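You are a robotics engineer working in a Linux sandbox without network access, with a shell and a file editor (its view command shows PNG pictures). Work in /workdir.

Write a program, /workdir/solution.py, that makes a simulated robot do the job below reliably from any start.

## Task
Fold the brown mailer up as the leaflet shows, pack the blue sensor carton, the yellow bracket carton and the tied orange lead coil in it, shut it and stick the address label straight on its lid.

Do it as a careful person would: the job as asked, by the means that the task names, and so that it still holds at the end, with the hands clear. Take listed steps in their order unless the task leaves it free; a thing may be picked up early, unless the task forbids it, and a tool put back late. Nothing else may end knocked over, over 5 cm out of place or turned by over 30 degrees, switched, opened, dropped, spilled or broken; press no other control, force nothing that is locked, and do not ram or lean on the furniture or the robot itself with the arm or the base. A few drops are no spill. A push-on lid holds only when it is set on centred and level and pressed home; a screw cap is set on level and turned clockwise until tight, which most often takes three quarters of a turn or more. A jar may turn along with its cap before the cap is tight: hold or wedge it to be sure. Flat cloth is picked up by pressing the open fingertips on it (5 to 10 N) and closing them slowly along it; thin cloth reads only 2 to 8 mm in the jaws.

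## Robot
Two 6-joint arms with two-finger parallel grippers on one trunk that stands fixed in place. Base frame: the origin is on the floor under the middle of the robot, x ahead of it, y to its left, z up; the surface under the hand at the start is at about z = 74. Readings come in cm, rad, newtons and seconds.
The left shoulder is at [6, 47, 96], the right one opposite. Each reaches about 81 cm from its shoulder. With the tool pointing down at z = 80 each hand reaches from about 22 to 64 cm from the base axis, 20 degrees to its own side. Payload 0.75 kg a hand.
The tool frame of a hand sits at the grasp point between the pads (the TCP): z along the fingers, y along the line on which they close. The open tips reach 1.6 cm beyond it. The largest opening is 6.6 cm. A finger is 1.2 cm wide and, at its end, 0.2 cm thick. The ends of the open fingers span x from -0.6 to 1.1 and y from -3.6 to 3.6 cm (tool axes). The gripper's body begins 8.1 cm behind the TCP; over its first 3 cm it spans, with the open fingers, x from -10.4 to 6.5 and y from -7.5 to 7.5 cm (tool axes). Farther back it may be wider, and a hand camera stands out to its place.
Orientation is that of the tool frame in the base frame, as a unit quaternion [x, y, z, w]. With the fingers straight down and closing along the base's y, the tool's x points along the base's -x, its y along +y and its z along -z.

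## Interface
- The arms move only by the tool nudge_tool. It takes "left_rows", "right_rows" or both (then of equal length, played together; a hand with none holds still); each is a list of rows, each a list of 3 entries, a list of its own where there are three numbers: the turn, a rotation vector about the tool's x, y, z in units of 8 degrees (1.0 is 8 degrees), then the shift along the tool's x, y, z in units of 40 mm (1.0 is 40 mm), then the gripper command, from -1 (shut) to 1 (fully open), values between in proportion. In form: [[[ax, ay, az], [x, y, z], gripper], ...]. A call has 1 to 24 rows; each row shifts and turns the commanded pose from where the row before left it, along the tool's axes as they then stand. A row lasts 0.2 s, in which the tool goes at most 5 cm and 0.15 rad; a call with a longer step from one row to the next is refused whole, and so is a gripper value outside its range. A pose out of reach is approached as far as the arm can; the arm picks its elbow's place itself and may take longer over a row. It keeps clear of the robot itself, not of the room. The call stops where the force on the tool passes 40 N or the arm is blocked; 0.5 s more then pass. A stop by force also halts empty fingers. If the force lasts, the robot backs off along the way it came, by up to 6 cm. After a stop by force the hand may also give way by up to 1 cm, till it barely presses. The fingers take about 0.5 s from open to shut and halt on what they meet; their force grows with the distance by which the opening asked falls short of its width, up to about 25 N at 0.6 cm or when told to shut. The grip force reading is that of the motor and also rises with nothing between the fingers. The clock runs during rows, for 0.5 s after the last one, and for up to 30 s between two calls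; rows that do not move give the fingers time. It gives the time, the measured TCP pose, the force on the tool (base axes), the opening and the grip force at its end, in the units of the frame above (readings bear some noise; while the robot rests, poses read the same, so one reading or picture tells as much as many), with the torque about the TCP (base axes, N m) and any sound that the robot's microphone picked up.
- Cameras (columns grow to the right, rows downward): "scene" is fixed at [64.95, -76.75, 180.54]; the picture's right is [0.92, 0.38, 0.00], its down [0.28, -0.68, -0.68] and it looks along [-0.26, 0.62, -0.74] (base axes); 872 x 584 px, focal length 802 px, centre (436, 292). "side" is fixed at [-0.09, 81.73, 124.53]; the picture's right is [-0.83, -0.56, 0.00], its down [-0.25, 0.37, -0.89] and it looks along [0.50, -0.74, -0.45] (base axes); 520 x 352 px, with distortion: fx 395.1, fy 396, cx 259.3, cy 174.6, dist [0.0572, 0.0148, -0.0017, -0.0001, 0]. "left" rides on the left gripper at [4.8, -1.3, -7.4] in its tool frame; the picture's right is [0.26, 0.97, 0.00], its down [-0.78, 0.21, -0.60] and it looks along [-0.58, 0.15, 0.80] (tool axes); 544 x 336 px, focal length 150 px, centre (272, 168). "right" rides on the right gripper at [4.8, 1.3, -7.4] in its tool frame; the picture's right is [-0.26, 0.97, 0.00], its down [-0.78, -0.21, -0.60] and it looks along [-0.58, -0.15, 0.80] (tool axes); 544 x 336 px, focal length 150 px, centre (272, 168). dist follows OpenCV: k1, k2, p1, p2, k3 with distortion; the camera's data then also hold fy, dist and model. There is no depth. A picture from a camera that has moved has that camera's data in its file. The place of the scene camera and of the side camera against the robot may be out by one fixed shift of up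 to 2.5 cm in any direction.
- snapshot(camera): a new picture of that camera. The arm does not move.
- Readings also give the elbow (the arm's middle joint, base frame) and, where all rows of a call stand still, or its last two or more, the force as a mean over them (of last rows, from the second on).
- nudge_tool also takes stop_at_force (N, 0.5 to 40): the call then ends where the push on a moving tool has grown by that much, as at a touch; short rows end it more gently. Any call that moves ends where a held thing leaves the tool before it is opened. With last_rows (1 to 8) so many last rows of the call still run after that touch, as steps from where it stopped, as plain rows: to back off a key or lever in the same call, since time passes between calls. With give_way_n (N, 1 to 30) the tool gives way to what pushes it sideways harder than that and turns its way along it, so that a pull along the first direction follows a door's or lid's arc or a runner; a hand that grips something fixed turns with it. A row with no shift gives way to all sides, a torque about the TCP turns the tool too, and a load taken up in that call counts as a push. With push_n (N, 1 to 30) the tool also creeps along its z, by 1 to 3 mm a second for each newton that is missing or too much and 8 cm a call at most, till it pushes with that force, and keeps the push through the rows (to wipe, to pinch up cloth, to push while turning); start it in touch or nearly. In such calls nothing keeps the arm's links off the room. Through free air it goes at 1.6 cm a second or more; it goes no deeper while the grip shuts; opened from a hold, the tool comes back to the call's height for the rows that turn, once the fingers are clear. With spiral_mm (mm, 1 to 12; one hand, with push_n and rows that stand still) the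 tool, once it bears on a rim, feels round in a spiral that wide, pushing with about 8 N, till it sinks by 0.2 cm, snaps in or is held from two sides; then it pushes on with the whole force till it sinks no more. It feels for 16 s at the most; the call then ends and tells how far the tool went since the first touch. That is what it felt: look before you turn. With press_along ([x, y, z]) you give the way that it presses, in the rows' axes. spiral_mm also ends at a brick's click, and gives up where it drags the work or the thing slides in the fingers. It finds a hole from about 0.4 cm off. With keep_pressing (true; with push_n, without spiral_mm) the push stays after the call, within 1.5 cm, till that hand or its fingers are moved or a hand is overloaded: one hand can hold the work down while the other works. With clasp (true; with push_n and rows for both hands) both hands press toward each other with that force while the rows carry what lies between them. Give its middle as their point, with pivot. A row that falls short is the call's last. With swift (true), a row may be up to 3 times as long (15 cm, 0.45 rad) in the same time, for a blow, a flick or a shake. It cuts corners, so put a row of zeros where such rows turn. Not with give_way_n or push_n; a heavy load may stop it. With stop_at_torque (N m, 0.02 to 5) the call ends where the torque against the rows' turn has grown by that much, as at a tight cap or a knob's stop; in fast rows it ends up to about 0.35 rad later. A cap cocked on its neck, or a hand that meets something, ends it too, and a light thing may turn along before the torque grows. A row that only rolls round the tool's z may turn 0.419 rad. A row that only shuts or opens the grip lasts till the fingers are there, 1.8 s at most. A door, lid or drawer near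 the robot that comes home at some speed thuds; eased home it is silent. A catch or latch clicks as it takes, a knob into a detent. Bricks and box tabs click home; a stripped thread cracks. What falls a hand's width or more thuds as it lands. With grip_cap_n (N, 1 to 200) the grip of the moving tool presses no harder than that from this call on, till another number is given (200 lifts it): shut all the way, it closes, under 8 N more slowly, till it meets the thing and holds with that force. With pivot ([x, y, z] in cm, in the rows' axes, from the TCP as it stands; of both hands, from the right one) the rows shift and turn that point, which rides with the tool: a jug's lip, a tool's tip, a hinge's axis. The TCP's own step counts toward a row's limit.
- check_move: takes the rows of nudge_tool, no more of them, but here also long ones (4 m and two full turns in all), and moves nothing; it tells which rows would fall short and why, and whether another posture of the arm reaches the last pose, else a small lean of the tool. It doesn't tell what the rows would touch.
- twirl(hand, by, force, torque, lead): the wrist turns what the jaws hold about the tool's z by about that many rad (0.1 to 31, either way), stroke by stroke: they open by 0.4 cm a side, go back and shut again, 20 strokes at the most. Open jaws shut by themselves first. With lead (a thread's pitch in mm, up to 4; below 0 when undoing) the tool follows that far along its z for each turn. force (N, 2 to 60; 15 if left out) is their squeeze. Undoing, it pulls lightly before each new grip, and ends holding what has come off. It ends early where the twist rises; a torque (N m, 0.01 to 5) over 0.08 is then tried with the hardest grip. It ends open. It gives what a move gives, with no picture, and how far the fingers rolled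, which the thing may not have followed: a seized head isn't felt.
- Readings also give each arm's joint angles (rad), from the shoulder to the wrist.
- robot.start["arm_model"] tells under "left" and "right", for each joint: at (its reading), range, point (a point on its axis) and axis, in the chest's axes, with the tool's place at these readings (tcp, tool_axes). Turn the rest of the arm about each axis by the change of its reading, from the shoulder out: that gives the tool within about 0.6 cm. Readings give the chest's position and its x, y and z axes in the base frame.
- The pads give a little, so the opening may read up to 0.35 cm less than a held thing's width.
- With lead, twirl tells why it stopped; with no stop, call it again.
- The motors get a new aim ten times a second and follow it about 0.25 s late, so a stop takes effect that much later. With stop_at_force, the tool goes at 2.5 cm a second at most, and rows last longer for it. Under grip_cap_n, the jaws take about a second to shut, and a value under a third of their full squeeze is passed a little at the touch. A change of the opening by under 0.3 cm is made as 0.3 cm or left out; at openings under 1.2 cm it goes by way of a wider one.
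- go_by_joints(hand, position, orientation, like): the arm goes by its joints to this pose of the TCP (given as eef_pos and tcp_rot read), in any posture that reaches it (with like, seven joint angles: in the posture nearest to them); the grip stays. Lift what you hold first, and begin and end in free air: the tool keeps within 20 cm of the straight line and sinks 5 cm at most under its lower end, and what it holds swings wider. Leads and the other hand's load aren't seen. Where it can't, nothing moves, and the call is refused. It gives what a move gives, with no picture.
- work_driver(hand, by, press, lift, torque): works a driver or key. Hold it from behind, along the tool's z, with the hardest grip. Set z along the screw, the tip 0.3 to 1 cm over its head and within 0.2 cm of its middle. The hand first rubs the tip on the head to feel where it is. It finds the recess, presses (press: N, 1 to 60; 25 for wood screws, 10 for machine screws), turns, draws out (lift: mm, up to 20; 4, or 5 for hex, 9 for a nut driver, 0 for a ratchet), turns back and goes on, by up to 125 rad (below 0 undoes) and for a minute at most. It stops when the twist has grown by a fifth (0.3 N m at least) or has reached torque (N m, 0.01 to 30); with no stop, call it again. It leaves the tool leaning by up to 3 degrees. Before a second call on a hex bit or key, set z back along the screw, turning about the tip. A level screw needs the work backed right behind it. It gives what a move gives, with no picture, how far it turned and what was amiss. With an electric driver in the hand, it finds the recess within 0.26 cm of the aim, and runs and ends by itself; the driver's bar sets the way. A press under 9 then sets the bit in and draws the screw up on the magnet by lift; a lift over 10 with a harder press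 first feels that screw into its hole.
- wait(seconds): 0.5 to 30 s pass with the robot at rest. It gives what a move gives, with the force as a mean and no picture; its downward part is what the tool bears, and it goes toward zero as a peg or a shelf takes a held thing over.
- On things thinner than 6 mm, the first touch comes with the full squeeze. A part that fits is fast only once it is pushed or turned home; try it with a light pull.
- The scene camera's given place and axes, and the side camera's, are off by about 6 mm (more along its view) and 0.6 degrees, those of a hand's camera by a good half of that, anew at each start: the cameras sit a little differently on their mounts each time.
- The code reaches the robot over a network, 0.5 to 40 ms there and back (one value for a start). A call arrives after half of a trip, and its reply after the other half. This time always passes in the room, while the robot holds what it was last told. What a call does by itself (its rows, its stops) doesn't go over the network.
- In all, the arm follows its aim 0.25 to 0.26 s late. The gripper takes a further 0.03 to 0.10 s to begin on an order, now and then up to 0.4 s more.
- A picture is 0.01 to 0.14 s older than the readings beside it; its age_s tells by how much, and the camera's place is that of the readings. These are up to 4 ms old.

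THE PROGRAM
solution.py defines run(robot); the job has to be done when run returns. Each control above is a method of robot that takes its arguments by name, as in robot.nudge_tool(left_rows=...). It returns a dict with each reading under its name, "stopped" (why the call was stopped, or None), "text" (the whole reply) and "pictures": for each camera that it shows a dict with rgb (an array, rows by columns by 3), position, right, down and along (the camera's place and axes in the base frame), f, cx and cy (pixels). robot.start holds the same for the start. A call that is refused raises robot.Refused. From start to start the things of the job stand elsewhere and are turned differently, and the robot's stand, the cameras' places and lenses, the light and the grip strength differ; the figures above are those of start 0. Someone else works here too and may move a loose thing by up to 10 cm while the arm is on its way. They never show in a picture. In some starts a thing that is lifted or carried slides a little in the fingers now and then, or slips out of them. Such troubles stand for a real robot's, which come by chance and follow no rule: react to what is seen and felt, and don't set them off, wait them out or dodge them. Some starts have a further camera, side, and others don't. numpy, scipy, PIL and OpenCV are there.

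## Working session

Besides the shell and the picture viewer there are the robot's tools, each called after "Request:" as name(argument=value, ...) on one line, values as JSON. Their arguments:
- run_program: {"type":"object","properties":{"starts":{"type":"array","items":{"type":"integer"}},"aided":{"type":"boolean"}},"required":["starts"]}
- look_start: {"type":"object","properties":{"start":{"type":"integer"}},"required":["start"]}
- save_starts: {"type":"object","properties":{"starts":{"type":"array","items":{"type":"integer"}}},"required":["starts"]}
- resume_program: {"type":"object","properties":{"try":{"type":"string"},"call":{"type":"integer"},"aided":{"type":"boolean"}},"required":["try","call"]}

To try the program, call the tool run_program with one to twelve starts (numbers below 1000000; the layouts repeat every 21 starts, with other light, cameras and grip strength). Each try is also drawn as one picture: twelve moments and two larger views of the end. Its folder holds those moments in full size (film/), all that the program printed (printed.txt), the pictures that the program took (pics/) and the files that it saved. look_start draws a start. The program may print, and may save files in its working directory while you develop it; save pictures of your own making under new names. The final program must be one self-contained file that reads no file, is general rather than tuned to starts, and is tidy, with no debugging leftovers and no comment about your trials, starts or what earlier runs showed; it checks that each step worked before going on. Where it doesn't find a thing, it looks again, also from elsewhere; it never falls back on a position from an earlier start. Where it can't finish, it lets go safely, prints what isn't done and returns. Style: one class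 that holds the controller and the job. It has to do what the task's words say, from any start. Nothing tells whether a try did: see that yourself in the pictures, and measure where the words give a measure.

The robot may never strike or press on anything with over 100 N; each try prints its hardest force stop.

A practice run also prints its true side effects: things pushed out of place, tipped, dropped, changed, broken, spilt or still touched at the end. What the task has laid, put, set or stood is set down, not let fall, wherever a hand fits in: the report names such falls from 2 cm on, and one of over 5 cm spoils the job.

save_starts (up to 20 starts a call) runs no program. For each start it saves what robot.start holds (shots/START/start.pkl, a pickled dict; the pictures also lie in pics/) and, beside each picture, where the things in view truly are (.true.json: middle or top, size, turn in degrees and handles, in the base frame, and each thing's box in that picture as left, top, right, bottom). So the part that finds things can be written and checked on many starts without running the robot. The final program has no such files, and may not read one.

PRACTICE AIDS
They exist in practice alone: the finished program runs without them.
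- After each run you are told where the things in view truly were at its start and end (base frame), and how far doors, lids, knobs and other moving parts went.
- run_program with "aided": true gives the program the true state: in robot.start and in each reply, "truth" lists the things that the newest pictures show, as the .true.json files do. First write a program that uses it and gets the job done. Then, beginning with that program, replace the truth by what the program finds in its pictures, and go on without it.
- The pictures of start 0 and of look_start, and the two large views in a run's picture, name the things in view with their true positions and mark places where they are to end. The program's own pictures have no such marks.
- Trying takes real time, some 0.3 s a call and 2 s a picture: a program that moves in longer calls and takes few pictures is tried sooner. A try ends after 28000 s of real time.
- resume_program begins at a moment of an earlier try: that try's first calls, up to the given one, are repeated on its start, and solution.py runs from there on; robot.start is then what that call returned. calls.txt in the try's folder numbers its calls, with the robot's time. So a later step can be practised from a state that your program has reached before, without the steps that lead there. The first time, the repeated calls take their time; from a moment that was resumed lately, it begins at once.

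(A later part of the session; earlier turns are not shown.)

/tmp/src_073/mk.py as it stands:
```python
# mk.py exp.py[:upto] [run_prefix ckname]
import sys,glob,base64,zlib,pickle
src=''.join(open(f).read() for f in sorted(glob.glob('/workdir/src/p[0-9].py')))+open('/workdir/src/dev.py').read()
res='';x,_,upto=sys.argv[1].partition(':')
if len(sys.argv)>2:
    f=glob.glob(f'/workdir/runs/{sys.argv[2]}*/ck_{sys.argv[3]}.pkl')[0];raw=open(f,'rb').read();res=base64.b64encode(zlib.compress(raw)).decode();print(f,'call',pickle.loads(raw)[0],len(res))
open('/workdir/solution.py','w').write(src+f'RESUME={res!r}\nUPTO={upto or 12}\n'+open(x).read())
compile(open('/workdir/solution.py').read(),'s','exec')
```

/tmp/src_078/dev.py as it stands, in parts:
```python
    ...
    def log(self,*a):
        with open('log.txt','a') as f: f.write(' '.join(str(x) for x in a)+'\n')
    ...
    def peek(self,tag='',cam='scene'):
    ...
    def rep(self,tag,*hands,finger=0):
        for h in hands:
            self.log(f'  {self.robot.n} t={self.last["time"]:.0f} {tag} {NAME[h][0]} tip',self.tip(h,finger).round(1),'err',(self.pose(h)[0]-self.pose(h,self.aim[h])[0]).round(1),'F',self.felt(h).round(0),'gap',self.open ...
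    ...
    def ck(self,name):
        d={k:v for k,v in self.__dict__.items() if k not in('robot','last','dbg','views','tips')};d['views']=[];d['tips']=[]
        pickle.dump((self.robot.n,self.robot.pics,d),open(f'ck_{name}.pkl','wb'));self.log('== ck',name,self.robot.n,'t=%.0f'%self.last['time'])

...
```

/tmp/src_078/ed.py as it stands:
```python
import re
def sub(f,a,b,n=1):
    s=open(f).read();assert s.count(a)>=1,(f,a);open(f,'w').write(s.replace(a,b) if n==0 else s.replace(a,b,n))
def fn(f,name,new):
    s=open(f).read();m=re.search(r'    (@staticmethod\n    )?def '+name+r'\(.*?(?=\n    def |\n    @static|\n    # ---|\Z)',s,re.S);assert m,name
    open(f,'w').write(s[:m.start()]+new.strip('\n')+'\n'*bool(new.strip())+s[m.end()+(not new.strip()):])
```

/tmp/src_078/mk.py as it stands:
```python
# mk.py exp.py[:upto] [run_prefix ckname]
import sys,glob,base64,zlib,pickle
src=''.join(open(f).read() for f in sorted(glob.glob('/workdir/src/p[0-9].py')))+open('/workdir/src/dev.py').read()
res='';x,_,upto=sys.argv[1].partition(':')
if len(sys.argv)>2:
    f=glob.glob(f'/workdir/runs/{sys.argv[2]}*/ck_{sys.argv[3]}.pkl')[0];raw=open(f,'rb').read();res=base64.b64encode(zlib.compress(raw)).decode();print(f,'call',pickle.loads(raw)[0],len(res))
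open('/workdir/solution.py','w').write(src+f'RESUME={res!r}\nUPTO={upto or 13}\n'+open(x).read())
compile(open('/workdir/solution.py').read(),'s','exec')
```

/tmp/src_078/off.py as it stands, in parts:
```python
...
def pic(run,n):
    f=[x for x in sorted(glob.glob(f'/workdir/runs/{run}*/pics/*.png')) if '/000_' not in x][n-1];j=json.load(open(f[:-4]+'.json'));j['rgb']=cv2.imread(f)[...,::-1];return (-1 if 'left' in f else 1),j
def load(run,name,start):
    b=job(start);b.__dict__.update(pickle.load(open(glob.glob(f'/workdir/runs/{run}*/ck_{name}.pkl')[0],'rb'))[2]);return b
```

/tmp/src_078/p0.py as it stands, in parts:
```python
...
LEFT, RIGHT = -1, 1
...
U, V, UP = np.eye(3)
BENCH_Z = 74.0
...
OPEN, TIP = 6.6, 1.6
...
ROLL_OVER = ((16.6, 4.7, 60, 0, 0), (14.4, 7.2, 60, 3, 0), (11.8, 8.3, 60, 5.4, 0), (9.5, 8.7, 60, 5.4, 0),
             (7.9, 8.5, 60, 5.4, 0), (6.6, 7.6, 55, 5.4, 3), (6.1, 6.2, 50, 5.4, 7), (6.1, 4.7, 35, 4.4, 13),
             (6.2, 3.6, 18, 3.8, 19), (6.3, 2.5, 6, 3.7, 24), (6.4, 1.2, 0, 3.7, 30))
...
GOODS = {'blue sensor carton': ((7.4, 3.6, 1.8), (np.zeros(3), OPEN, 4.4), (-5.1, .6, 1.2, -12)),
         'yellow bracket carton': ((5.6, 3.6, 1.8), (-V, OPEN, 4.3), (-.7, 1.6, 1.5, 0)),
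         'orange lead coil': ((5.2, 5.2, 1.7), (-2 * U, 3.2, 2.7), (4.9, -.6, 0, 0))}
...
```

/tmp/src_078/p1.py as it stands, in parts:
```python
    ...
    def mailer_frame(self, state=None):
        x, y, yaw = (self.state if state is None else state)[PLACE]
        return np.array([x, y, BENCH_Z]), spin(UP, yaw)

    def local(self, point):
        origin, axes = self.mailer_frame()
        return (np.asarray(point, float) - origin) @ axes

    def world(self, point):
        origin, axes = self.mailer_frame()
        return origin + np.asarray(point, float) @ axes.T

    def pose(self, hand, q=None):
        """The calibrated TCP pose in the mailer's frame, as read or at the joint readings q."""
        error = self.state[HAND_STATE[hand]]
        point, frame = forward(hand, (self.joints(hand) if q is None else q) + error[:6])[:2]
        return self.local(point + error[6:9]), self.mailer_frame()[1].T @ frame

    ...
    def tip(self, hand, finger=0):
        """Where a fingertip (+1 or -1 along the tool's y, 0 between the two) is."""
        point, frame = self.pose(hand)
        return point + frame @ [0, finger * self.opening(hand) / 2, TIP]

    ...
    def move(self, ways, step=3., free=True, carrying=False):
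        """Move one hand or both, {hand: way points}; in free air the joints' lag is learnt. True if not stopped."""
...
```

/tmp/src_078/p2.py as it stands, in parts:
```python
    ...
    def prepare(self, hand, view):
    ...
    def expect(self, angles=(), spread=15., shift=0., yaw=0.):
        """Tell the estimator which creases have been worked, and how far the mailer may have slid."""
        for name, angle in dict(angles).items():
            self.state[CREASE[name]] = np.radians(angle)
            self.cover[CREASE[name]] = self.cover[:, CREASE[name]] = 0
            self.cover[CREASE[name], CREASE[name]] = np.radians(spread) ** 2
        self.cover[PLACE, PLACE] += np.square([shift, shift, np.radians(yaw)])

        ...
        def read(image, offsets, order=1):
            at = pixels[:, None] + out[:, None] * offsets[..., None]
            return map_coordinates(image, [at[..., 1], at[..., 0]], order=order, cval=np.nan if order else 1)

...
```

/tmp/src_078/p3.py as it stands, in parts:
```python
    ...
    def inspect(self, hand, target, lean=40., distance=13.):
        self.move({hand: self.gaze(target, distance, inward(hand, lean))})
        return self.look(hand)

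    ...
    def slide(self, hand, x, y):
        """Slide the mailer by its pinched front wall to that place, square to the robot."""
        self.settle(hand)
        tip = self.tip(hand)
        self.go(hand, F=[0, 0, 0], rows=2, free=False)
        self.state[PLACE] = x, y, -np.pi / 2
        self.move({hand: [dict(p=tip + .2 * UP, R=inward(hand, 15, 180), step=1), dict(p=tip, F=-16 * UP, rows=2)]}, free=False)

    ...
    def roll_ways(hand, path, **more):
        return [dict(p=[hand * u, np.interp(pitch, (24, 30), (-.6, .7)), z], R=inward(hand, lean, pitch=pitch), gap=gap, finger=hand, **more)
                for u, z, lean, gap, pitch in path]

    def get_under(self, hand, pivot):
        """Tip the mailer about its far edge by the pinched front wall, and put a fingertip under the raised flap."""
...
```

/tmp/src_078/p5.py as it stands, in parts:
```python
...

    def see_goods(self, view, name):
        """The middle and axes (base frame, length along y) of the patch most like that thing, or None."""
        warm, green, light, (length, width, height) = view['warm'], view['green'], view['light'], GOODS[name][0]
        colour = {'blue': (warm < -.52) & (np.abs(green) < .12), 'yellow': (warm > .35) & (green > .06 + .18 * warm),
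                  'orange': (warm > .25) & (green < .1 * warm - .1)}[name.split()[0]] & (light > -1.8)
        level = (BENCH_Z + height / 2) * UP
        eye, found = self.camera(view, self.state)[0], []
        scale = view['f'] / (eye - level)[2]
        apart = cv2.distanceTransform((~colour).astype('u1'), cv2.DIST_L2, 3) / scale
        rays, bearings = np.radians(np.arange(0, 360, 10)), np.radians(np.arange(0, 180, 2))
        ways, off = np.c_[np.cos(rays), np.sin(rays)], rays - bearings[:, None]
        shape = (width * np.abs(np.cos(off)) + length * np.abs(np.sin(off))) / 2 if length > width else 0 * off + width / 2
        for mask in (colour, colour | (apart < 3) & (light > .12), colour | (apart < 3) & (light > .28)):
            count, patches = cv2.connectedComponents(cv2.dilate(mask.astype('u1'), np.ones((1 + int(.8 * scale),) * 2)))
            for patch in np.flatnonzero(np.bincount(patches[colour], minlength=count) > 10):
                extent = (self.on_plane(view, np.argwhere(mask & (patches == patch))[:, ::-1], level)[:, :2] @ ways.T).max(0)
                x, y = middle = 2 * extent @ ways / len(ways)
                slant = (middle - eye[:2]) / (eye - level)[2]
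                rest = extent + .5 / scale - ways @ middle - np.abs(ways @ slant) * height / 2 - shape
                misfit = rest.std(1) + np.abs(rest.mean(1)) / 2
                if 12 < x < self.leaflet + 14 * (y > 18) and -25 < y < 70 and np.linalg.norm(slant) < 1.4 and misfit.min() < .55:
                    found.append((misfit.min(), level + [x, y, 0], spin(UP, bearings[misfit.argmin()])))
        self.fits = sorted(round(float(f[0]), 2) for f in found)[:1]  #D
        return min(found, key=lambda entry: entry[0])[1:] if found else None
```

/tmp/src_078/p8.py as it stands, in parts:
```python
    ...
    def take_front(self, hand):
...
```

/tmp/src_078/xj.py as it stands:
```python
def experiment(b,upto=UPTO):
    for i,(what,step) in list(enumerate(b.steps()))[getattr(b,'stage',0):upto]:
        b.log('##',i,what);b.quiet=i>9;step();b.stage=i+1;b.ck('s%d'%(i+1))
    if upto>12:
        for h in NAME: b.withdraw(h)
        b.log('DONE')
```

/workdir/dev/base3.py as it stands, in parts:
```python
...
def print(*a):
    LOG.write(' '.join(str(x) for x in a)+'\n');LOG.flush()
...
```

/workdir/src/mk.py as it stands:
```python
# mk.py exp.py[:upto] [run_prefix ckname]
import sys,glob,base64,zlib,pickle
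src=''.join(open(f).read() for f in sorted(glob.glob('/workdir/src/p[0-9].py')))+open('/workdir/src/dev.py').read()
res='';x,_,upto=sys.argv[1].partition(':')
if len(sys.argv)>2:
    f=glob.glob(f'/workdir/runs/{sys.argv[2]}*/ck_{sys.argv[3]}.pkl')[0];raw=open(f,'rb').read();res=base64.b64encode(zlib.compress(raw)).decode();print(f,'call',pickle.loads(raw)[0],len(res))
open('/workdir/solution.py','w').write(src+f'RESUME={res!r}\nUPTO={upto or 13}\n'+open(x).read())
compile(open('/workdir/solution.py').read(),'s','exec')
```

```bash
cd /workdir/src; ../L 220 078_start0 '## 4' | sed -n '1,/## 7/p' | cut -c1-200; cat > xb.py <<'E'
def experiment(b):
    hand=LEFT
    b.take_front(-hand);b.slide(-hand,44,4);b.expect({'front': 89}, 2, shift=.5, yaw=2)
    b.inspect(hand, [hand * 11, -3, 2]);b.get_under(hand,21.3);b.ck('under')
    for w in b.roll_ways(hand,ROLL_OVER):
        b.move({hand:w},step=1,free=False);b.rep('roll',hand,finger=hand);b.peek('',cam='right')
        b.peek()
E
python3 mk.py xb.py 078_start0 s7
```

```text
/workdir/runs/078_start0
## 4 raise the front wall
 look pic34 l ok 179 0.25 [ 40.6 6.4 -89.6] err [-0.4 -0.1 0.4] back=89(88) bearL=-22 bearR=-48(-42)
 162 t=266 seated l tip [-14. -7.6 -0.1] err [ 0. -0. -0.] F [-13. -1. 12.] gap 3.63 3.4
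 167 t=278 pinch l tip [-9. -7.5 2.9] err [0.3 0.4 0.1] F [ 7. 3. -1.] gap 0.2 25.6
 #168 pic35 pinched TRUE [41.0, 6.5] -90.0 back=88 fearL=86 bearR=-42
 #180 pic36 dwelt TRUE [41.8, 6.2] -90.0 tilt 1 fearL=-38 bearL=-19 fearR=-28 bearR=-42 outerR=-2
 look pic38 l ok 296 0.50 [ 40.9 6.1 -89.5] err [-0.5 -0.2 -0.5] front=89 back=88 bearL=-22(-19) fearR=-10(-14) bearR=-48
 look pic38 r ok 286 0.50 [ 40.9 6.1 -89.1] err [-0.5 -0.2 -0.1] front=89 back=88 bearL=-22(-19) fearR=-12(-14) bearR=-48
 #188 pic39 TRUE [41.4, 6.3] -89.0 bearL=-19 fearR=-14
== ck s5 188 t=331
## 5 fold the left ears in
 #198 pic40 ear TRUE [41.5, 6.5] -89.0 back=89 bearL=145 fearR=-13
 #204 pic41 ear TRUE [41.5, 6.5] -89.0 front=80 fearL=157 bearL=83 fearR=-13 bearR=-42
 look pic43 l ok 275 0.50 [ 41.1 6.2 -89.1] err [-0.4 -0.3 -0.1] front=79 back=90 fearL=88(90) bearL=87(83) fearR=-12(-13) bearR=-48
 look pic43 r ok 210 0.25 [ 41.1 6.3 -89.1] err [-0.4 -0.2 -0.1] front=79 back=90 fearL=86(90) bearL=85(83) fearR=-13(-13) bearR=-48
ears out []
== ck s6 209 t=377
## 6 fold the right ears in
 #218 pic44 ear TRUE [41.5, 6.4] -89.0 back=88 bearL=83 fearR=-13 bearR=146
 #224 pic45 ear TRUE [41.5, 6.4] -89.0 front=78 fearL=90 bearL=83 fearR=152 bearR=84
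 look pic47 l ok 213 0.50 [ 41.2 6.1 -89.1] err [-0.3 -0.3 -0.1] front=77 back=88 fearL=87(90) bearL=85(83) fearR=85(88) bearR=84(84)
 look pic47 r ok 231 0.25 [ 41.3 6.3 -89.1] err [-0.2 -0.1 -0.1] front=77 back=88 fearL=87(90) bearL=84(83) fearR=86(88) bearR=85(84)
ears out []
== ck s7 229 t=423
## 7 lock the left wall
/workdir/runs/078_start0/ck_s7.pkl call 229 28760
```

Request:
resume_program(try="078_start0", call=229, aided=true)

```text
start 0: the program ran to its end; ended at 455 s after 45 calls; force stops 0; side effects: pk box front is still touched; pk box left inner is still touched; picture: runs/079_start0/film.png
truly, at the start (base frame, cm): brown mailer middle [39.3, -3.3, 74.1], turned 66.0 degrees; blue sensor carton middle [28.4, 40.9, 74.9], turned 141.0 degrees; brown mailer inside top [38.9, -3.1, 74.3], turned 66.0 degrees; yellow bracket carton middle [53.1, 37.7, 74.9], turned 143.0 degrees; tied orange lead coil middle [55.0, 24.0, 74.8], turned -75.0 degrees; address label middle [43.2, -31.8, 81.5], turned -99.0 degrees; brown mailer left back ear middle [26.9, -10.3, 74.1], turned to 0.0 degrees (shut 90.0, open 0.0); brown mailer back wall middle [31.5, 0.2, 74.1], turned to -0.0 degrees (shut 90.0, open 0.0); brown mailer left lid wing middle [19.5, -5.8, 74.1], turned to 0.0 degrees (shut 90.0, open 0.0); brown mailer left outer wall middle [34.3, -14.5, 74.1], turned to -0.0 degrees (shut 90.0, open 0.0); brown mailer left wall top middle [33.0, -17.4, 74.1], turned to 0.0 degrees (shut 90.0, open 0.0); brown mailer lid middle [23.8, 3.6, 74.1], turned to -0.0 degrees (shut 90.0, open 0.0); brown mailer left inner wall middle [31.7, -20.3, 74.1], turned to 0.0 degrees (shut 90.0, open 0.0); brown mailer left front ear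 middle [42.3, -17.2, 74.1], turned to -0.0 degrees (shut 90.0, open 0.0); brown mailer tuck flap middle [16.5, 6.9, 74.1], turned to -0.0 degrees (shut 90.0, open 0.0); brown mailer front wall middle [47.1, -6.7, 74.1], turned to 0.0 degrees (shut 90.0, open 0.0)
truly, at the end (base frame, cm): brown mailer middle [43.7, 3.5, 74.2], turned -89.0 degrees; blue sensor carton middle [28.4, 40.9, 74.9], turned 141.0 degrees; brown mailer inside top [44.1, 3.5, 74.3], turned -89.0 degrees; yellow bracket carton middle [53.1, 37.7, 74.9], turned 143.0 degrees; tied orange lead coil middle [55.1, 48.3, 74.8], turned 48.0 degrees; address label middle [43.2, -31.8, 81.5], turned -99.0 degrees; brown mailer left inner wall middle [43.6, 10.9, 77.3], turned to 55.7 degrees (shut 90.0, open 0.0); brown mailer left outer wall middle [43.6, 12.8, 77.1], turned to 89.9 degrees (shut 90.0, open 0.0); brown mailer left front ear middle [40.5, 12.4, 76.9], turned to 89.6 degrees (shut 90.0, open 0.0); brown mailer left wall top middle [43.6, 12.4, 79.9], turned to 98.4 degrees (shut 90.0, open 0.0); brown mailer left back ear middle [46.9, 12.5, 77.1], turned to 89.6 degrees (shut 90.0, open 0.0); brown mailer right front ear middle [40.8, -5.7, 76.9], turned to 88.0 degrees (shut 90.0, open 0.0); brown mailer front wall middle [38.1, 3.4, 77.0], turned to 91.1 degrees (shut 90.0, open 0.0); brown mailer right back ear middle [47.2, -5.7, 77.1], turned to 83.6 degrees (shut 90.0, open 0.0); brown mailer right outer wall middle [43.9, -8.8, 74.2], turned to 0.7 degrees (shut 90.0, open 0.0); brown mailer back wall middle [49.6, 3.6, 77.1], turned to 86.6 degrees (shut 90.0, open 0.0)
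truly, parts that move: brown mailer left back ear turns from 90 (shut) to 0 (open) degrees: 0 at the start, -72.9 to 144.8 on the way, 89.6 at the end; brown mailer back wall turns from 90 (shut) to 0 (open) degrees: -0 at the start, -0 to 160.9 on the way, 86.6 at the end; brown mailer left lid wing turns from 90 (shut) to 0 (open) degrees: 0 at the start, 0 to 0.2 on the way, 0 at the end; brown mailer left outer wall turns from 90 (shut) to 0 (open) degrees: -0 at the start, -0 to 90.5 on the way, 89.9 at the end; brown mailer left wall top turns from 90 (shut) to 0 (open) degrees: 0 at the start, -0.5 to 99.1 on the way, 98.4 at the end; brown mailer lid turns from 90 (shut) to 0 (open) degrees: -0 at the start, -0 to 0.1 on the way, 0.1 at the end; brown mailer left inner wall turns from 90 (shut) to 0 (open) degrees: 0 at the start, 0 to 55.7 on the way, 55.7 at the end; brown mailer left front ear turns from 90 (shut) to 0 (open) degrees: -0 at the start, -37.7 to 156.6 on the way, 89.6 at the end
```

```bash
cd /workdir; ./L 170 | grep -v '^$'; for s in 1 2 3 4 5 6 7; do ./L 150 078_start$s '## 5' | sed -n '1,/## 7/p' | grep -E ' l ok' | grep -oE 'front=[0-9()]+ back=[0-9()]+' | tr '\n' ';'; echo; done
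```

```text
/workdir/runs/079_start0
 232 t=430 front pinch r tip [ 4.9 -6.4 3.3] err [ 0.2 -0.2 -0.1] F [ 2. -0. 12.] gap 0.23 24.8
 look pic48 l ok 199 0.25 [ 43.1 4.1 -89.1] err [-0. -0.2 -0.1] front=89(90) back=88(87) fearL=88 bearL=85 fearR=87(88) bearR=84(84)
 #240 pic49 under TRUE [43.2, 3.6] -89.0 tilt 8 front=83 back=87 bearL=83 outerL=2 fearR=88 bearR=84 outerR=2
== ck under 241 t=442
 242 t=443 roll l tip [-16.7 -0.4 4.8] err [-0.1 0.2 0.2] F [-3. -0. 0.] gap 0.0 19.3
 #243 pic50 TRUE [43.7, 3.4] -89.0 front=92 fearL=90 bearL=83 outerL=16 ridgeL=21 innerL=18 fearR=88 bearR=84
 #244 pic51 TRUE [43.7, 3.4] -89.0 front=92 fearL=90 bearL=83 outerL=16 ridgeL=21 innerL=18 fearR=88 bearR=84
 245 t=444 roll l tip [-14.6 -0.4 7.5] err [-0.1 0.2 0.3] F [-5. 0. -1.] gap 2.96 0.0
 #246 pic52 TRUE [43.7, 3.4] -89.0 front=92 fearL=90 bearL=83 outerL=37 ridgeL=20 innerL=14 fearR=88 bearR=84
 #247 pic53 TRUE [43.7, 3.4] -89.0 front=92 fearL=90 bearL=83 outerL=37 ridgeL=20 innerL=14 fearR=88 bearR=84
 248 t=446 roll l tip [-11.6 -0.7 8.2] err [ 0.2 -0.2 -0.1] F [-2. -3. 1.] gap 5.42 0.1
 #249 pic54 TRUE [43.7, 3.4] -89.0 front=92 fearL=90 bearL=86 outerL=62 ridgeL=14 innerL=10 fearR=88 bearR=84
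 #250 pic55 TRUE [43.7, 3.4] -89.0 front=92 fearL=90 bearL=86 outerL=62 ridgeL=14 innerL=10 fearR=88 bearR=84
 251 t=447 roll l tip [-9.4 -0.7 8.6] err [ 0.1 -0.2 -0.1] F [-2. -2. 2.] gap 5.42 0.1
 #252 pic56 TRUE [43.7, 3.4] -89.0 front=91 fearL=90 bearL=88 outerL=77 ridgeL=13 innerL=9 fearR=88 bearR=84
 #253 pic57 TRUE [43.7, 3.4] -89.0 front=91 fearL=90 bearL=88 outerL=77 ridgeL=13 innerL=9 fearR=88 bearR=84
 254 t=448 roll l tip [-7.8 -0.9 8.4] err [ 0.1 -0.3 -0.1] F [-3. -3. 3.] gap 5.42 0.0
 #255 pic58 TRUE [43.7, 3.4] -89.0 front=91 fearL=90 bearL=89 outerL=89 ridgeL=12 innerL=8 fearR=88 bearR=84
 #256 pic59 TRUE [43.7, 3.4] -89.0 front=91 fearL=90 bearL=89 outerL=89 ridgeL=12 innerL=8 fearR=88 bearR=84
 257 t=449 roll l tip [-6.9 -0.6 7.7] err [-0.3 -0. 0.1] F [-4. 2. -1.] gap 5.42 0.0
 #258 pic60 TRUE [43.7, 3.4] -89.0 front=91 fearL=90 bearL=90 outerL=90 ridgeL=29 innerL=14 fearR=88 bearR=84
 #259 pic61 TRUE [43.7, 3.4] -89.0 front=91 fearL=90 bearL=90 outerL=90 ridgeL=29 innerL=14 fearR=88 bearR=84
 260 t=450 roll l tip [-6.1 -0.6 6.6] err [-0. 0. 0.4] F [-1. 3. 1.] gap 5.46 0.3
 #261 pic62 TRUE [43.7, 3.4] -89.0 front=91 fearL=90 bearL=90 outerL=90 ridgeL=64 innerL=14 fearR=88 bearR=84
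 #262 pic63 TRUE [43.7, 3.4] -89.0 front=91 fearL=90 bearL=90 outerL=90 ridgeL=64 innerL=14 fearR=88 bearR=84
 263 t=451 roll l tip [-5.8 -0.7 5.3] err [ 0.3 -0.1 0.5] F [-1. 0. 1.] gap 4.41 1.5
 #264 pic64 TRUE [43.7, 3.4] -89.0 front=91 fearL=90 bearL=90 outerL=90 ridgeL=98 innerL=13 fearR=88 bearR=84
 #265 pic65 TRUE [43.7, 3.4] -89.0 front=91 fearL=90 bearL=90 outerL=90 ridgeL=98 innerL=13 fearR=88 bearR=84
 266 t=453 roll l tip [-5.6 -0.9 4. ] err [ 0.6 -0.2 0.4] F [-1. -1. 5.] gap 3.82 1.5
 #267 pic66 TRUE [43.7, 3.4] -89.0 front=91 fearL=90 bearL=90 outerL=90 ridgeL=99 innerL=35 fearR=88 bearR=84
 #268 pic67 TRUE [43.7, 3.4] -89.0 front=91 fearL=90 bearL=90 outerL=90 ridgeL=99 innerL=35 fearR=88 bearR=84
 269 t=454 roll l tip [-5.6 -1.1 2.7] err [ 0.6 -0.4 0.2] F [-1. -2. 4.] gap 3.82 0.8
 #270 pic68 TRUE [43.7, 3.4] -89.0 front=91 fearL=90 bearL=90 outerL=90 ridgeL=99 innerL=51 fearR=88 bearR=84
 #271 pic69 TRUE [43.7, 3.4] -89.0 front=91 fearL=90 bearL=90 outerL=90 ridgeL=99 innerL=51 fearR=88 bearR=84
 272 t=455 roll l tip [-5.4 0.3 1.7] err [ 0.9 -0.3 0.5] F [-2. -2. 8.] gap 3.78 0.6
 #273 pic70 TRUE [43.7, 3.5] -89.0 front=91 back=87 fearL=90 bearL=90 outerL=90 ridgeL=98 innerL=56 fearR=88 bearR=84
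 #274 pic71 TRUE [43.7, 3.5] -89.0 front=91 back=87 fearL=90 bearL=90 outerL=90 ridgeL=98 innerL=56 fearR=88 bearR=84
end t=455 calls 274
front=79 back=88;front=77 back=89;
front=79 back=89;front=78 back=88;
front=83 back=91;front=77 back=90;
front=80 back=90;front=78 back=90;
front=79 back=90;front=76 back=89;
front=80 back=86;front=77 back=86;
front=80 back=89;front=78 back=88;
```

```bash
cd /workdir; for d in runs/07[5-8]*; do echo -n "$(basename $d): "; sed -n '/## 7/,/## 9/p' $d/log.txt | awk '/## 8/{printf " || "; r=1} / under TRUE/{match($0,/front=[0-9]+/); printf "U%s ", substr($0,RSTART+6,RLENGTH-6)} / rolled TRUE/{match($0,/front=[0-9]+/); f=substr($0,RSTART+6,RLENGTH-6); match($0,/back=[0-9]+/); b=RSTART?substr($0,RSTART+5,RLENGTH-5):"?"; s=r?"R":"L"; match($0,"ridge" s "=[0-9]+"); printf "roll f%s b%s r%s ", f,b,substr($0,RSTART+7,RLENGTH-7)} /drawn/{printf "D "} /SOUND/{printf "click "}'; echo; done
```

```text
075_start0: U82 roll f89 b86 r99 D click  || U90 roll f90 b? r98 D click 
076_start15: U83 roll f89 b86 r98 click D  || U90 roll f90 b? r99 click D 
076_start19: U82 roll f89 b86 r99 click D  || U90 roll f90 b? r98 click D 
076_start3: U84 roll f89 b89 r99 click D  || U90 roll f90 b? r98 D click D 
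076_start7: U84 roll f90 b86 r98 D click  || U90 roll f90 b? r99 click D 
077_start7: 
078_start0: U82 roll f91 b87 r76 D D roll f89 b? r8 D D roll f91 b? r3 D D roll f90 b88 r37 D D 
078_start1: U82 roll f89 b87 r98 D click  || U90 roll f90 b? r99 click D 
078_start2: U82 roll f89 b86 r98 click D  || U90 roll f90 b? r99 click D 
078_start3: U84 roll f90 b88 r99 D click D  || U90 roll f90 b? r99 D click 
078_start4: U82 roll f89 b87 r99 click D  || U90 roll f90 b? r99 click D 
078_start5: U84 roll f89 b87 r99 click D  || U90 roll f90 b? r99 click D 
078_start6: U83 roll f90 b86 r99 click D  || U90 roll f89 b? r99 click D 
078_start7: U83 roll f90 b87 r98 D click  || U90 roll f90 b? r99 click D 
```

```bash
cd /workdir/src; cat off.py t13.py; ../L 130 078_start4 '## 9' | sed -n '1,/## 10/p' | cut -c1-130; ls ../runs/078_start4/pics | tail -32 | tr '\n' ' '
```

```text
import os,json,glob
os.chdir('/tmp');exec(open('/workdir/solution.py').read())
class Fake:
    def __init__(s,start): s.start=start;s.truth=[];s.n=0;s.pics=0
    def wait(s,**k): return s.start
    def snapshot(s,**k): return s.start
def job(s): return MailerJob(Fake(pickle.load(open(f'/workdir/shots/{s}/start.pkl','rb'))))
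def pic(run,n):
    f=[x for x in sorted(glob.glob(f'/workdir/runs/{run}*/pics/*.png')) if '/000_' not in x][n-1];j=json.load(open(f[:-4]+'.json'));j['rgb']=cv2.imread(f)[...,::-1];return (-1 if 'left' in f else 1),j
def load(run,name,start):
    b=job(start);b.__dict__.update(pickle.load(open(glob.glob(f'/workdir/runs/{run}*/ck_{name}.pkl')[0],'rb'))[2]);return b
exec(open('/workdir/src/dry.py').read())
def truth(s):
    T={}
    for f in glob.glob(f'/workdir/shots/{s}/pics/*.true.json'):
        d=json.load(open(f));T.update({t['name']:t for t in d['things']})
    return T
class Q(Dry):
    quick=True
    def snap(s,h): return s.v0[h>0]
    def absorb(s,v): return True
    def sight_fingertips(s,v): pass
    def told(s,*a): pass
    def lab(s,*a): pass
    def rep(s,*a,**k): pass
    def measure_bench(s,v): MailerJob.measure_bench(s,s.v0)
    def plan(s,v): return MailerJob.plan(s,s.v0)
    def see_goods(s,v,n): return s.G[n]
    def find_blank(s,v): m=s.T['brown mailer'];return [*m['centre'][:2],np.radians(m['yaw'])]
    def opening(s,h): return s.gap.get(h,6.6) or (.18,3.5,.9)[s.carry]
    carry=0
    def pick(s,n,a):
        s.carry=1;g=MailerJob.pick(s,n,a);s.grip=g;return g
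    def set_down(s,n,spot,slide=0):
        own=s.mailer_frame()[1]@s.pose(LEFT)[1]@s.grip.T;s.G[n]=(s.world(spot)-own@GOODS[n][1][0],own);s.out.append(n[0]+str(s.G[n][0][:2].round().astype(int)));MailerJob.set_down(s,n,spot,slide);s.carry=0
    def label_attitude(s,*a): r=MailerJob.label_attitude(s,*a);s.out.append(str(r));return r
    def drag(s,*a): s.out.append('drag');MailerJob.drag(s,*a)
    def pinch_ear(s,e): MailerJob.pinch_ear(s,e);return 78 if e>0 else 88
    def roll_wall(s,h,p): s.carry=2;MailerJob.roll_wall(s,h,p);s.clicks=2;s.carry=0;return .9
    def sticks_out(s,*a): return False
    def press_lid(s,h): MailerJob.press_lid(s,h);return True
    def see_label(s,v,near,axes,w):
        if abs(near[2]-LABEL_Z)<.01: t=s.T['address label'];return np.array(t['centre']),turn(UP,t['yaw']+90)
        return near,axes
    def move(s,ways,step=3.,free=True,**o):
        if not s.quick: return Dry.move(s,ways,step,free)
        T={h:s.trace(h,w if isinstance(w,list) else [w],step) for h,w in ways.items()}
        for h,t in T.items(): s.aim[h],s.gap[h],s.force[h]=t[-1]
        return True
a,z=map(int,sys.argv[2].split('-')) if len(sys.argv)>2 else (99,99)
for s in eval(sys.argv[1]):
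    b=Q(Fake(pickle.load(open(f'/workdir/shots/{s}/start.pkl','rb'))));b.T=truth(s);b.out=[]
    b.v0=[b.prepare(h,dict(b.last['pictures'][NAME[h]])) for h in NAME]
    b.G={n:(np.array(t['centre']),turn(UP,t['yaw']-90)) for n in GOODS for k,t in b.T.items() if n in k}
    for i,(w,f) in enumerate(b.steps()):
        b.quick=not a<=i<=z
        try: f()
        except RuntimeError as e: b.out.append('FAIL '+w+' '+' '.join(re.findall(r'line \d+, in (\w+)',traceback.format_exc())[1:])+str(e));break
    print(s,b.bench_edge,round(b.leaflet),*b.out)
/workdir/runs/078_start4
## 9 pack the goods
 goods 292 pic 63 blue s [32.6 53. ] [0.09] err [-0.3 -0.4] 0 z 74.9 tilt 0 loc [-50.3 -6.8]
 295 t=546 gripped l tip [-50. -7.2 0.5] err [ 0.1 -0.1 -0. ] F [ 0. -1. 4.] gap 3.5 32.9
 look pic64 l ok 96 0.50 [ 40.3 2.9 -89.7] err [0.5 0.1 0.3] front=90(90) back=90(89) fearL=90(90) bearL=90(90) outerL=89(90) ridg
 299 t=554 lower l tip [-4.7 1.4 4.5] err [-0.7 0.8 -0.6] F [-4. -3. 1.] gap 3.47 32.3
 300 t=555 lower l tip [-4.4 1.4 3.3] err [-0.5 0.8 -0.3] F [0. 1. 1.] gap 3.47 33.0
 301 t=556 lower l tip [-4.5 1.4 1.6] err [-0.5 0.7 0.2] F [-4. -3. 9.] gap 3.47 32.8
 302 t=558 set down l tip [-4.7 1.2 1.6] err [0. 1. 0.5] F [7. 3. 0.] gap 3.47 33.0
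 #303 pic65 TRUE [39.7, 3.0] -90.0 front=90 back=89 fearL=90 bearL=90 outerL=90 ridgeL=81 innerL=98 innerR=98
 goods 303 pic 65 blue s [32.6 53. ] [0.09] err [-8.6 45.6] 69 z 75.6 tilt 12 loc [-4.5 0.9]
 goods 306 pic 66 blue s [41.3 7.9] [0.17] err [0.4 0.2] 2 z 75.2 tilt 0 loc [-4.8 0.6]
 goods 310 pic 67 yellow [47.3 56.5] [0.1] err [-0.1 -0.2] -1 z 74.9 tilt 0 loc [-53.8 7.3]
 313 t=574 gripped l tip [-52.5 6.8 0.3] err [ 0.1 -0. -0.2] F [-1. -1. 3.] gap 3.5 32.9
 look pic68 l ok 97 0.50 [ 40.1 3.1 -89.7] err [0.6 0. 0.3] front=89(90) back=89(89) fearL=90 bearL=90 outerL=89 ridgeL=80(81) inn
 317 t=582 lower l tip [0.4 1.3 4.5] err [-0.4 0.7 -0.3] F [1. 0. 2.] gap 3.5 33.1
 318 t=583 lower l tip [0.4 1.4 3.2] err [-0.4 0.7 -0.1] F [-0. 1. 0.] gap 3.5 32.9
 319 t=584 lower l tip [0.4 1.4 0.9] err [-0.4 0.7 -0.2] F [0. 1. 1.] gap 3.5 32.9
 320 t=586 set down l tip [-0.8 1.1 0.8] err [-0.4 0.9 -0. ] F [ 5. 3. -2.] gap 3.5 33.4
 #321 pic69 TRUE [39.5, 3.2] -90.0 front=90 back=89 fearL=90 bearL=90 outerL=90 ridgeL=81 innerL=98 bearR=90 outerR=90 innerR=98
 goods 321 pic 69 yellow [47.3 56.5] [0.1] err [ 5.5 52.7] 68 z 75.5 tilt 2 loc [-0.6 1.7]
 goods 324 pic 70 yellow [42. 3.8] [0.14] err [0.5 0. ] 1 z 75.2 tilt 0 loc [-0.7 1.4]
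 goods 327 pic 71 orange [41.9 47.7] [0.17] err [ 0.1 -0.1] -76 z 74.8 tilt 0 loc [-44.6 1.9]
 330 t=601 gripped l tip [-45.8 0.9 0.6] err [0.1 0.3 0.1] F [-0. -0. 2.] gap 1.22 25.0
 look pic72 l ok 109 0.50 [ 40.1 3.3 -89.4] err [0.6 0.1 0.6] front=89(90) back=89(89) fearL=90 bearL=90 outerL=89 ridgeL=80(81) i
 334 t=609 lower l tip [2.4 0.3 4.2] err [-0.5 0.8 -0.6] F [ 0. -0. 1.] gap 1.22 24.9
 335 t=610 lower l tip [2.4 0.2 2.8] err [-0.4 0.8 -0.5] F [1. 1. 0.] gap 1.22 25.1
 336 t=611 lower l tip [2.5 0.1 0.9] err [-0.3 0.7 -0.2] F [-3. -2. 5.] gap 1.22 24.4
 337 t=612 set down l tip [2.6 0.1 0.9] err [-0.5 1.1 0.1] F [-4. -2. 7.] gap 1.22 24.5
 #338 pic73 TRUE [39.5, 3.2] -90.0 front=90 back=89 fearL=90 innerL=98 fearR=90 bearR=90 outerR=90 ridgeR=81 innerR=98
 goods 338 pic 73 orange [41.9 47.7] [0.17] err [ 2.4 49.1] -24 z 75.2 tilt 2 loc [ 4.7 -0.7]
 goods 341 pic 74 orange [40. -1.5] [0.14] err [ 0.6 -0.1] -23 z 75.1 tilt 0 loc [ 4.7 -0.8]
== ck s10 344 t=628
## 10 crease the tuck
410_left.json 410_left.png 411_right.json 411_right.png 414_left.json 414_left.png 418_scene.json 418_scene.png 420_scene.json 420_scene.png 424_left.json 424_left.png 425_right.json 425_right.png 426_scene.json 426_scene.png 427_left.json 427_left.png 428_right.json 428_right.png 433_left.json 433_left.png 435_right.json 435_right.png 437_right.json 437_right.png 439_right.json 439_right.png 447_left.json 447_left.png 472_left.json 472_left.png 
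```

```bash
cd /workdir/src; python3 - <<'E'
from ed import *
sub('p5.py','''    def see_goods(self, view, name):
        """The middle and axes (base frame, length along y) of the patch most like that thing, or None."""''','''    def see_goods(self, view, name, lifted=0.):
        """The middle and axes (base frame, length along y) of the patch most like that thing, or None."""''')
sub('p5.py','level = (BENCH_Z + height / 2) * UP','level = (BENCH_Z + lifted + height / 2) * UP')
E
python3 mk.py xj.py; cat > t20.py <<'E'
exec(open('/workdir/src/off.py').read())
import sys
ims=[]
for s in (1,2,4,5,6,7):
    run=f'078_start{s}';L=open(f'/workdir/runs/{run}/log.txt').read().split('## 9')[1].split('## 10')[0]
    b=load(run,'s10',s)
    recs=[];f=open(f'/workdir/runs/{run}/rec.pkl','rb')
    while True:
        try:recs.append(pickle.load(f))
        except EOFError:break
    for n,name in zip(map(int,re.findall(r'look pic(\d+)',L)),GOODS):
        h,j=pic(run,n);v=b.prepare(h,j);tip=b.world(b.pose(h,v['q'])[0]+b.pose(h,v['q'])[1]@[0,0,TIP])
        r=b.see_goods(v,name,tip[2]-BENCH_Z-.5)
        fr=b.mailer_frame()[1]@b.pose(h,v['q'])[1]
        exp=tip-b.mailer_frame()[1]@GOODS[name][1][0]
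        print(s,name[:6],b.fits,None if r is None else (b.local(r[0])-b.local(exp)).round(2),None if r is None else round(np.degrees(np.arctan2(r[1][1,0],r[1][0,0]))))
        if s in(4,7): ims.append(j['rgb'])
cv2.imwrite('/workdir/v/s.png',np.vstack([np.hstack(ims[:3]),np.hstack(ims[3:])])[...,::-1])
E
python3 t20.py
```

```text
1 blue s [0.11] [-0.03 -0.1   0.4 ] 92
1 yellow [0.14] [ 0.1 -0.1  0.4] 92
1 orange [0.51] [-0.25 -0.05  0.35] 0
2 blue s [0.13] [ 0.05 -0.17  0.4 ] 92
2 yellow [0.13] [ 0.09 -0.2   0.4 ] 92
2 orange [0.28] [-0.11  0.04  0.35] 0
4 blue s [0.11] [-0.    0.12  0.4 ] 92
4 yellow [0.17] [0.1 0.1 0.4] 92
4 orange [0.43] [-0.15  0.1   0.35] 0
5 blue s [0.13] [ 0.08 -0.13  0.4 ] 92
5 yellow [0.12] [ 0.09 -0.25  0.4 ] 92
5 orange [0.28] [-0.07  0.03  0.35] 0
6 blue s [0.12] [-0.05  0.16  0.4 ] 92
6 yellow [0.19] [0.1  0.47 0.4 ] 92
6 orange [] None None
7 blue s [0.09] [ 0.03 -0.33  0.4 ] 92
7 yellow [0.09] [ 0.08 -0.12  0.4 ] 92
7 orange [] None None
```

View /workdir/v/s.png

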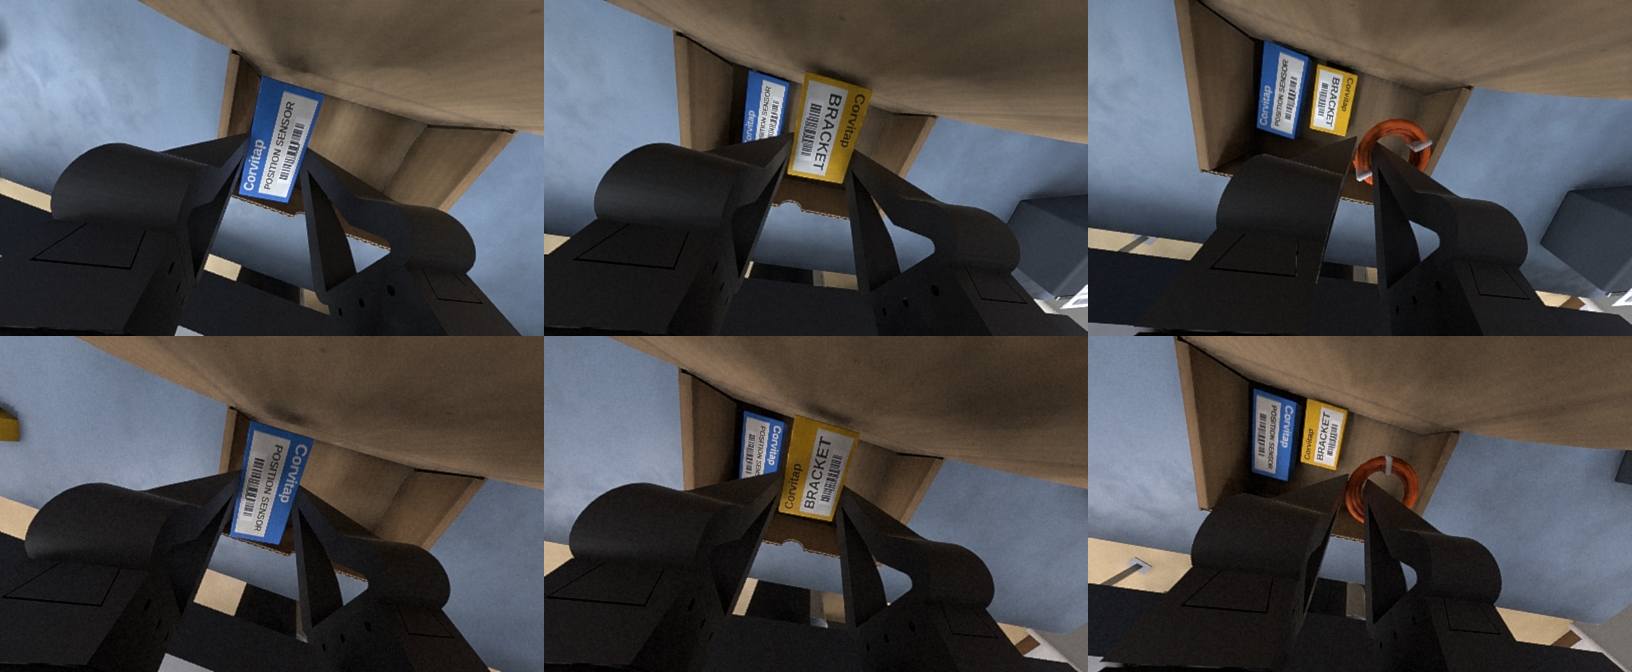

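```bash
cd /workdir; for s in 2 6 7; do grep -B1 -A1 BAD runs/078_start$s/log.txt | cut -c1-140; echo; done; for s in 2 4 5 6 7; do ./L 400 078_start$s '## 11' | sed -n '1,/## 12/p' | sed -E 's/ (front|back|fear.|bear.|outer.|ridge.|inner.)=[0-9()-]+//g' | grep -E 'pinned|wedge|down|pressed|TRUE|look' | tail -11; echo; done
```

```text
== ck label 397 t=742
 look pic94 l BAD 241 0.25 [ 40.3   2.8 -92.5] err [ 0.4 -0.4 -0.5] front=90(89) back=90 lid=88(91) tuck=89(88) fearL=89 bearL=89 outerL=90 
  label [41.   -0.34 83.72] -2.0 0.03

== ck label 403 t=748
 look pic94 l BAD 395 0.50 [ 41.9   3.4 -91.5] err [-0.1  0.1 -0.5] front=89(89) back=90(91) lid=86(91) tuck=89(88) fearL=89 bearL=89 outerL
  label [43.25  0.   83.26] -2.1 0.04

== ck label 400 t=741
 look pic95 l BAD 352 0.50 [ 41.4   3.6 -88.1] err [ 0.2  0.2 -0.1] front=89(89) back=90 lid=87(91) tuck=89(88) fearL=90 bearL=89 outerL=90 
  label [42.26  0.98 84.79] 2.3 0.03

 #367 pic82 TRUE [40.1, 3.3] -90.0 wingL=92 wingR=94
 look pic83 l ok 288 0.62 [ 40.4 2.8 -90.8] err [ 0.3 -0.5 -0.8] lid=51(48) tuck=31(35) wingL=90 wingR=90(94)
 373 t=694 wedge l tip [-0.9 -3.9 6.3] err [0.1 0. 0.4] F [-1. -3. 5.] gap 3.76 3.7
 #374 pic84 TRUE [40.3, 3.3] -91.0 lid=66 tuck=119 wingL=88 wingR=94
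 375 t=697 down l tip [-1.2 -1. 7.1] err [-0.4 0.7 0.5] F [ 0. -0. 11.] gap 6.12 1.1
 #376 pic85 down TRUE [40.3, 3.3] -91.0 lid=80 tuck=98 wingL=89 wingR=100
 look pic86 l ok 429 0.50 [ 40.5 2.7 -92.3] err [ 0.4 -0.2 -0.3] lid=82 tuck=92 wingL=90(89) wingR=90(88)
 look pic87 r ok 431 0.50 [ 40.5 2.7 -92.2] err [ 0.4 -0.2 -0.2] lid=82 tuck=91 wingL=90(89) wingR=90(88)
 #384 pic90 TRUE [40.1, 2.9] -92.0 wingL=89 wingR=88
 386 t=713 pressed l tip [-0.4 -3.2 5.9] err [-0.4 0.2 -0.2] F [0. 2. 7.] gap 0.0 21.6
 look pic91 l ok 364 0.50 [ 40.2 2.9 -92.6] err [ 0.3 -0.3 -0.6] lid=92 tuck=89 wingL=90(89) wingR=90(89)

 #369 pic82 TRUE [40.6, 3.6] -89.0 tilt 1 wingL=93 wingR=92
 look pic83 l ok 292 0.50 [ 40.8 3.8 -88.3] err [ 0.2 0.2 -0.3] lid=52(49) tuck=31(35) wingL=90 wingR=90(92)
 375 t=698 wedge l tip [-0.8 -4. 5.8] err [ 0.2 0. -0. ] F [ 0. -1. 3.] gap 3.91 1.9
 #376 pic84 TRUE [40.8, 3.5] -89.0 lid=70 tuck=113 wingL=88 wingR=92
 377 t=702 down l tip [-0.9 -0.8 6.7] err [-0.1 0.8 0.5] F [-0. 0. 13.] gap 6.09 0.9
 #378 pic85 down TRUE [40.8, 3.5] -89.0 lid=84 tuck=95 wingL=89 wingR=95
 look pic86 l ok 454 0.50 [ 41. 3.3 -90.1] err [ 0.4 0.3 -0.1] lid=85 tuck=89 wingL=90(89) wingR=90(88)
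 look pic87 r ok 388 0.50 [ 41. 3.3 -90.1] err [ 0.4 0.3 -0.1] lid=85 tuck=89 wingL=90(89) wingR=90(88)
 #386 pic90 TRUE [40.6, 3.0] -90.0 wingL=89 wingR=88
 388 t=717 pressed l tip [-0.2 -3.1 6. ] err [-0.2 0.3 -0.1] F [2. 2. 6.] gap 0.0 23.0
 look pic91 l ok 369 0.50 [ 40.9 3.4 -90.3] err [0.4 0.3 0.7] lid=92 tuck=89 wingL=90(89) wingR=90(89)

 #354 pic79 TRUE [41.2, 2.3] -93.0 tilt 1 wingL=97 wingR=95
 look pic80 l ok 307 0.50 [ 40.6 2.8 -92.3] err [-0.6 0.6 -0.3] lid=48(46) tuck=34(37) wingL=90 wingR=90(95)
 360 t=664 wedge l tip [-0.6 -4. 6.3] err [0.4 0. 0.5] F [-1. -2. 4.] gap 3.96 1.6
 #361 pic81 TRUE [41.9, 2.0] -95.0 lid=68 tuck=105 wingL=88 wingR=100
 362 t=668 down l tip [-0.7 -1.2 7.2] err [-0.1 0.6 0.4] F [2. 1. 7.] gap 5.97 2.0
 #363 pic82 down TRUE [41.8, 2.0] -95.0 lid=80 tuck=97 wingL=89 wingR=111
 look pic83 l ok 450 0.50 [ 41.1 2.4 -95.2] err [-0.5 0.7 -0.2] lid=82 tuck=93 wingL=90(89) wingR=90(88)
 look pic84 r ok 407 0.75 [ 41. 2.3 -95.2] err [-0.6 0.6 -0.2] lid=82 tuck=93 wingL=90(89) wingR=90(88)
 #371 pic87 TRUE [41.6, 1.7] -95.0 wingL=89 wingR=88
 373 t=683 pressed l tip [-0.2 -3.4 5.9] err [-0.2 -0. -0.2] F [-1. -0. 6.] gap 0.0 20.4
 look pic88 l ok 408 0.50 [ 40.9 2.5 -95.2] err [-0.6 0.7 0.8] lid=85 tuck=89 wingL=90(89) wingR=90(89)

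 #373 pic82 TRUE [42.0, 3.6] -87.0 wingL=93 wingR=92
 look pic83 l ok 303 0.50 [ 41.8 3.6 -87.7] err [-0.2 0. -0.7] lid=52(50) tuck=33(34) wingL=90 wingR=90(91)
 379 t=701 wedge l tip [-0.8 -3.9 6.1] err [0.2 0.1 0.3] F [ 2. -1. 4.] gap 3.94 1.5
 #380 pic84 TRUE [42.4, 3.5] -89.0 lid=68 tuck=114 wingL=88 wingR=91
 381 t=705 down l tip [-0.9 -0.5 6.9] err [-0.2 1. 0.3] F [3. 3. 9.] gap 6.17 1.4
 #382 pic85 down TRUE [42.4, 3.5] -89.0 lid=82 tuck=97 wingL=89 wingR=89
 look pic86 l ok 495 0.50 [ 42.2 3.2 -91.2] err [ 0. 0.2 -0.2] lid=84 tuck=92 wingL=90(89) wingR=90(89)
 look pic87 r ok 418 0.50 [ 42.2 3.2 -91. ] err [ 0. 0.2 -0. ] lid=84 tuck=92 wingL=90(89) wingR=90(89)
 #390 pic90 TRUE [42.2, 3.0] -91.0 wingL=89 wingR=89
 392 t=720 pressed l tip [-0.3 -3.1 5.9] err [-0.3 0.2 -0.3] F [1. 1. 7.] gap 0.0 18.1
 look pic91 l ok 386 0.50 [ 41.9 3.4 -91.3] err [-0.1 0.1 -0.3] lid=85 tuck=89 wingL=90(89) wingR=90(89)

 #371 pic83 TRUE [41.2, 3.3] -87.0 wingL=91 wingR=92
 look pic84 l ok 301 0.50 [ 41.4 3.6 -86.8] err [0.2 0.3 0.2] lid=50(47) tuck=33(36) wingL=90 wingR=90(92)
 377 t=695 wedge l tip [-0.8 -4.1 5.9] err [ 0.2 -0.1 0.1] F [ 2. -1. 3.] gap 3.94 2.0
 #378 pic85 TRUE [41.4, 3.3] -88.0 lid=68 tuck=119 wingL=88 wingR=93
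 379 t=699 down l tip [-1. -0.6 6.9] err [-0.3 1. 0.5] F [-1. 1. 12.] gap 6.12 1.5
 #380 pic86 down TRUE [41.4, 3.3] -88.0 lid=82 tuck=97 wingL=89 wingR=99
 look pic87 l ok 441 0.50 [ 41.6 3.6 -87.8] err [0.3 0.4 0.2] lid=84 tuck=90 wingL=90(89) wingR=90(88)
 look pic88 r ok 401 0.75 [ 41.6 3.6 -87.9] err [0.3 0.4 0.1] lid=84 tuck=90 wingL=90(89) wingR=90(88)
 #388 pic91 TRUE [41.3, 3.2] -88.0 wingL=89 wingR=88
 390 t=713 pressed l tip [-0.1 -3.1 5.9] err [-0.1 0.3 -0.3] F [1. 3. 8.] gap 0.0 24.8
 look pic92 l ok 363 0.50 [ 41.4 3.7 -88. ] err [0.2 0.3 0. ] lid=92 tuck=89 wingL=90(89) wingR=90(89)
```

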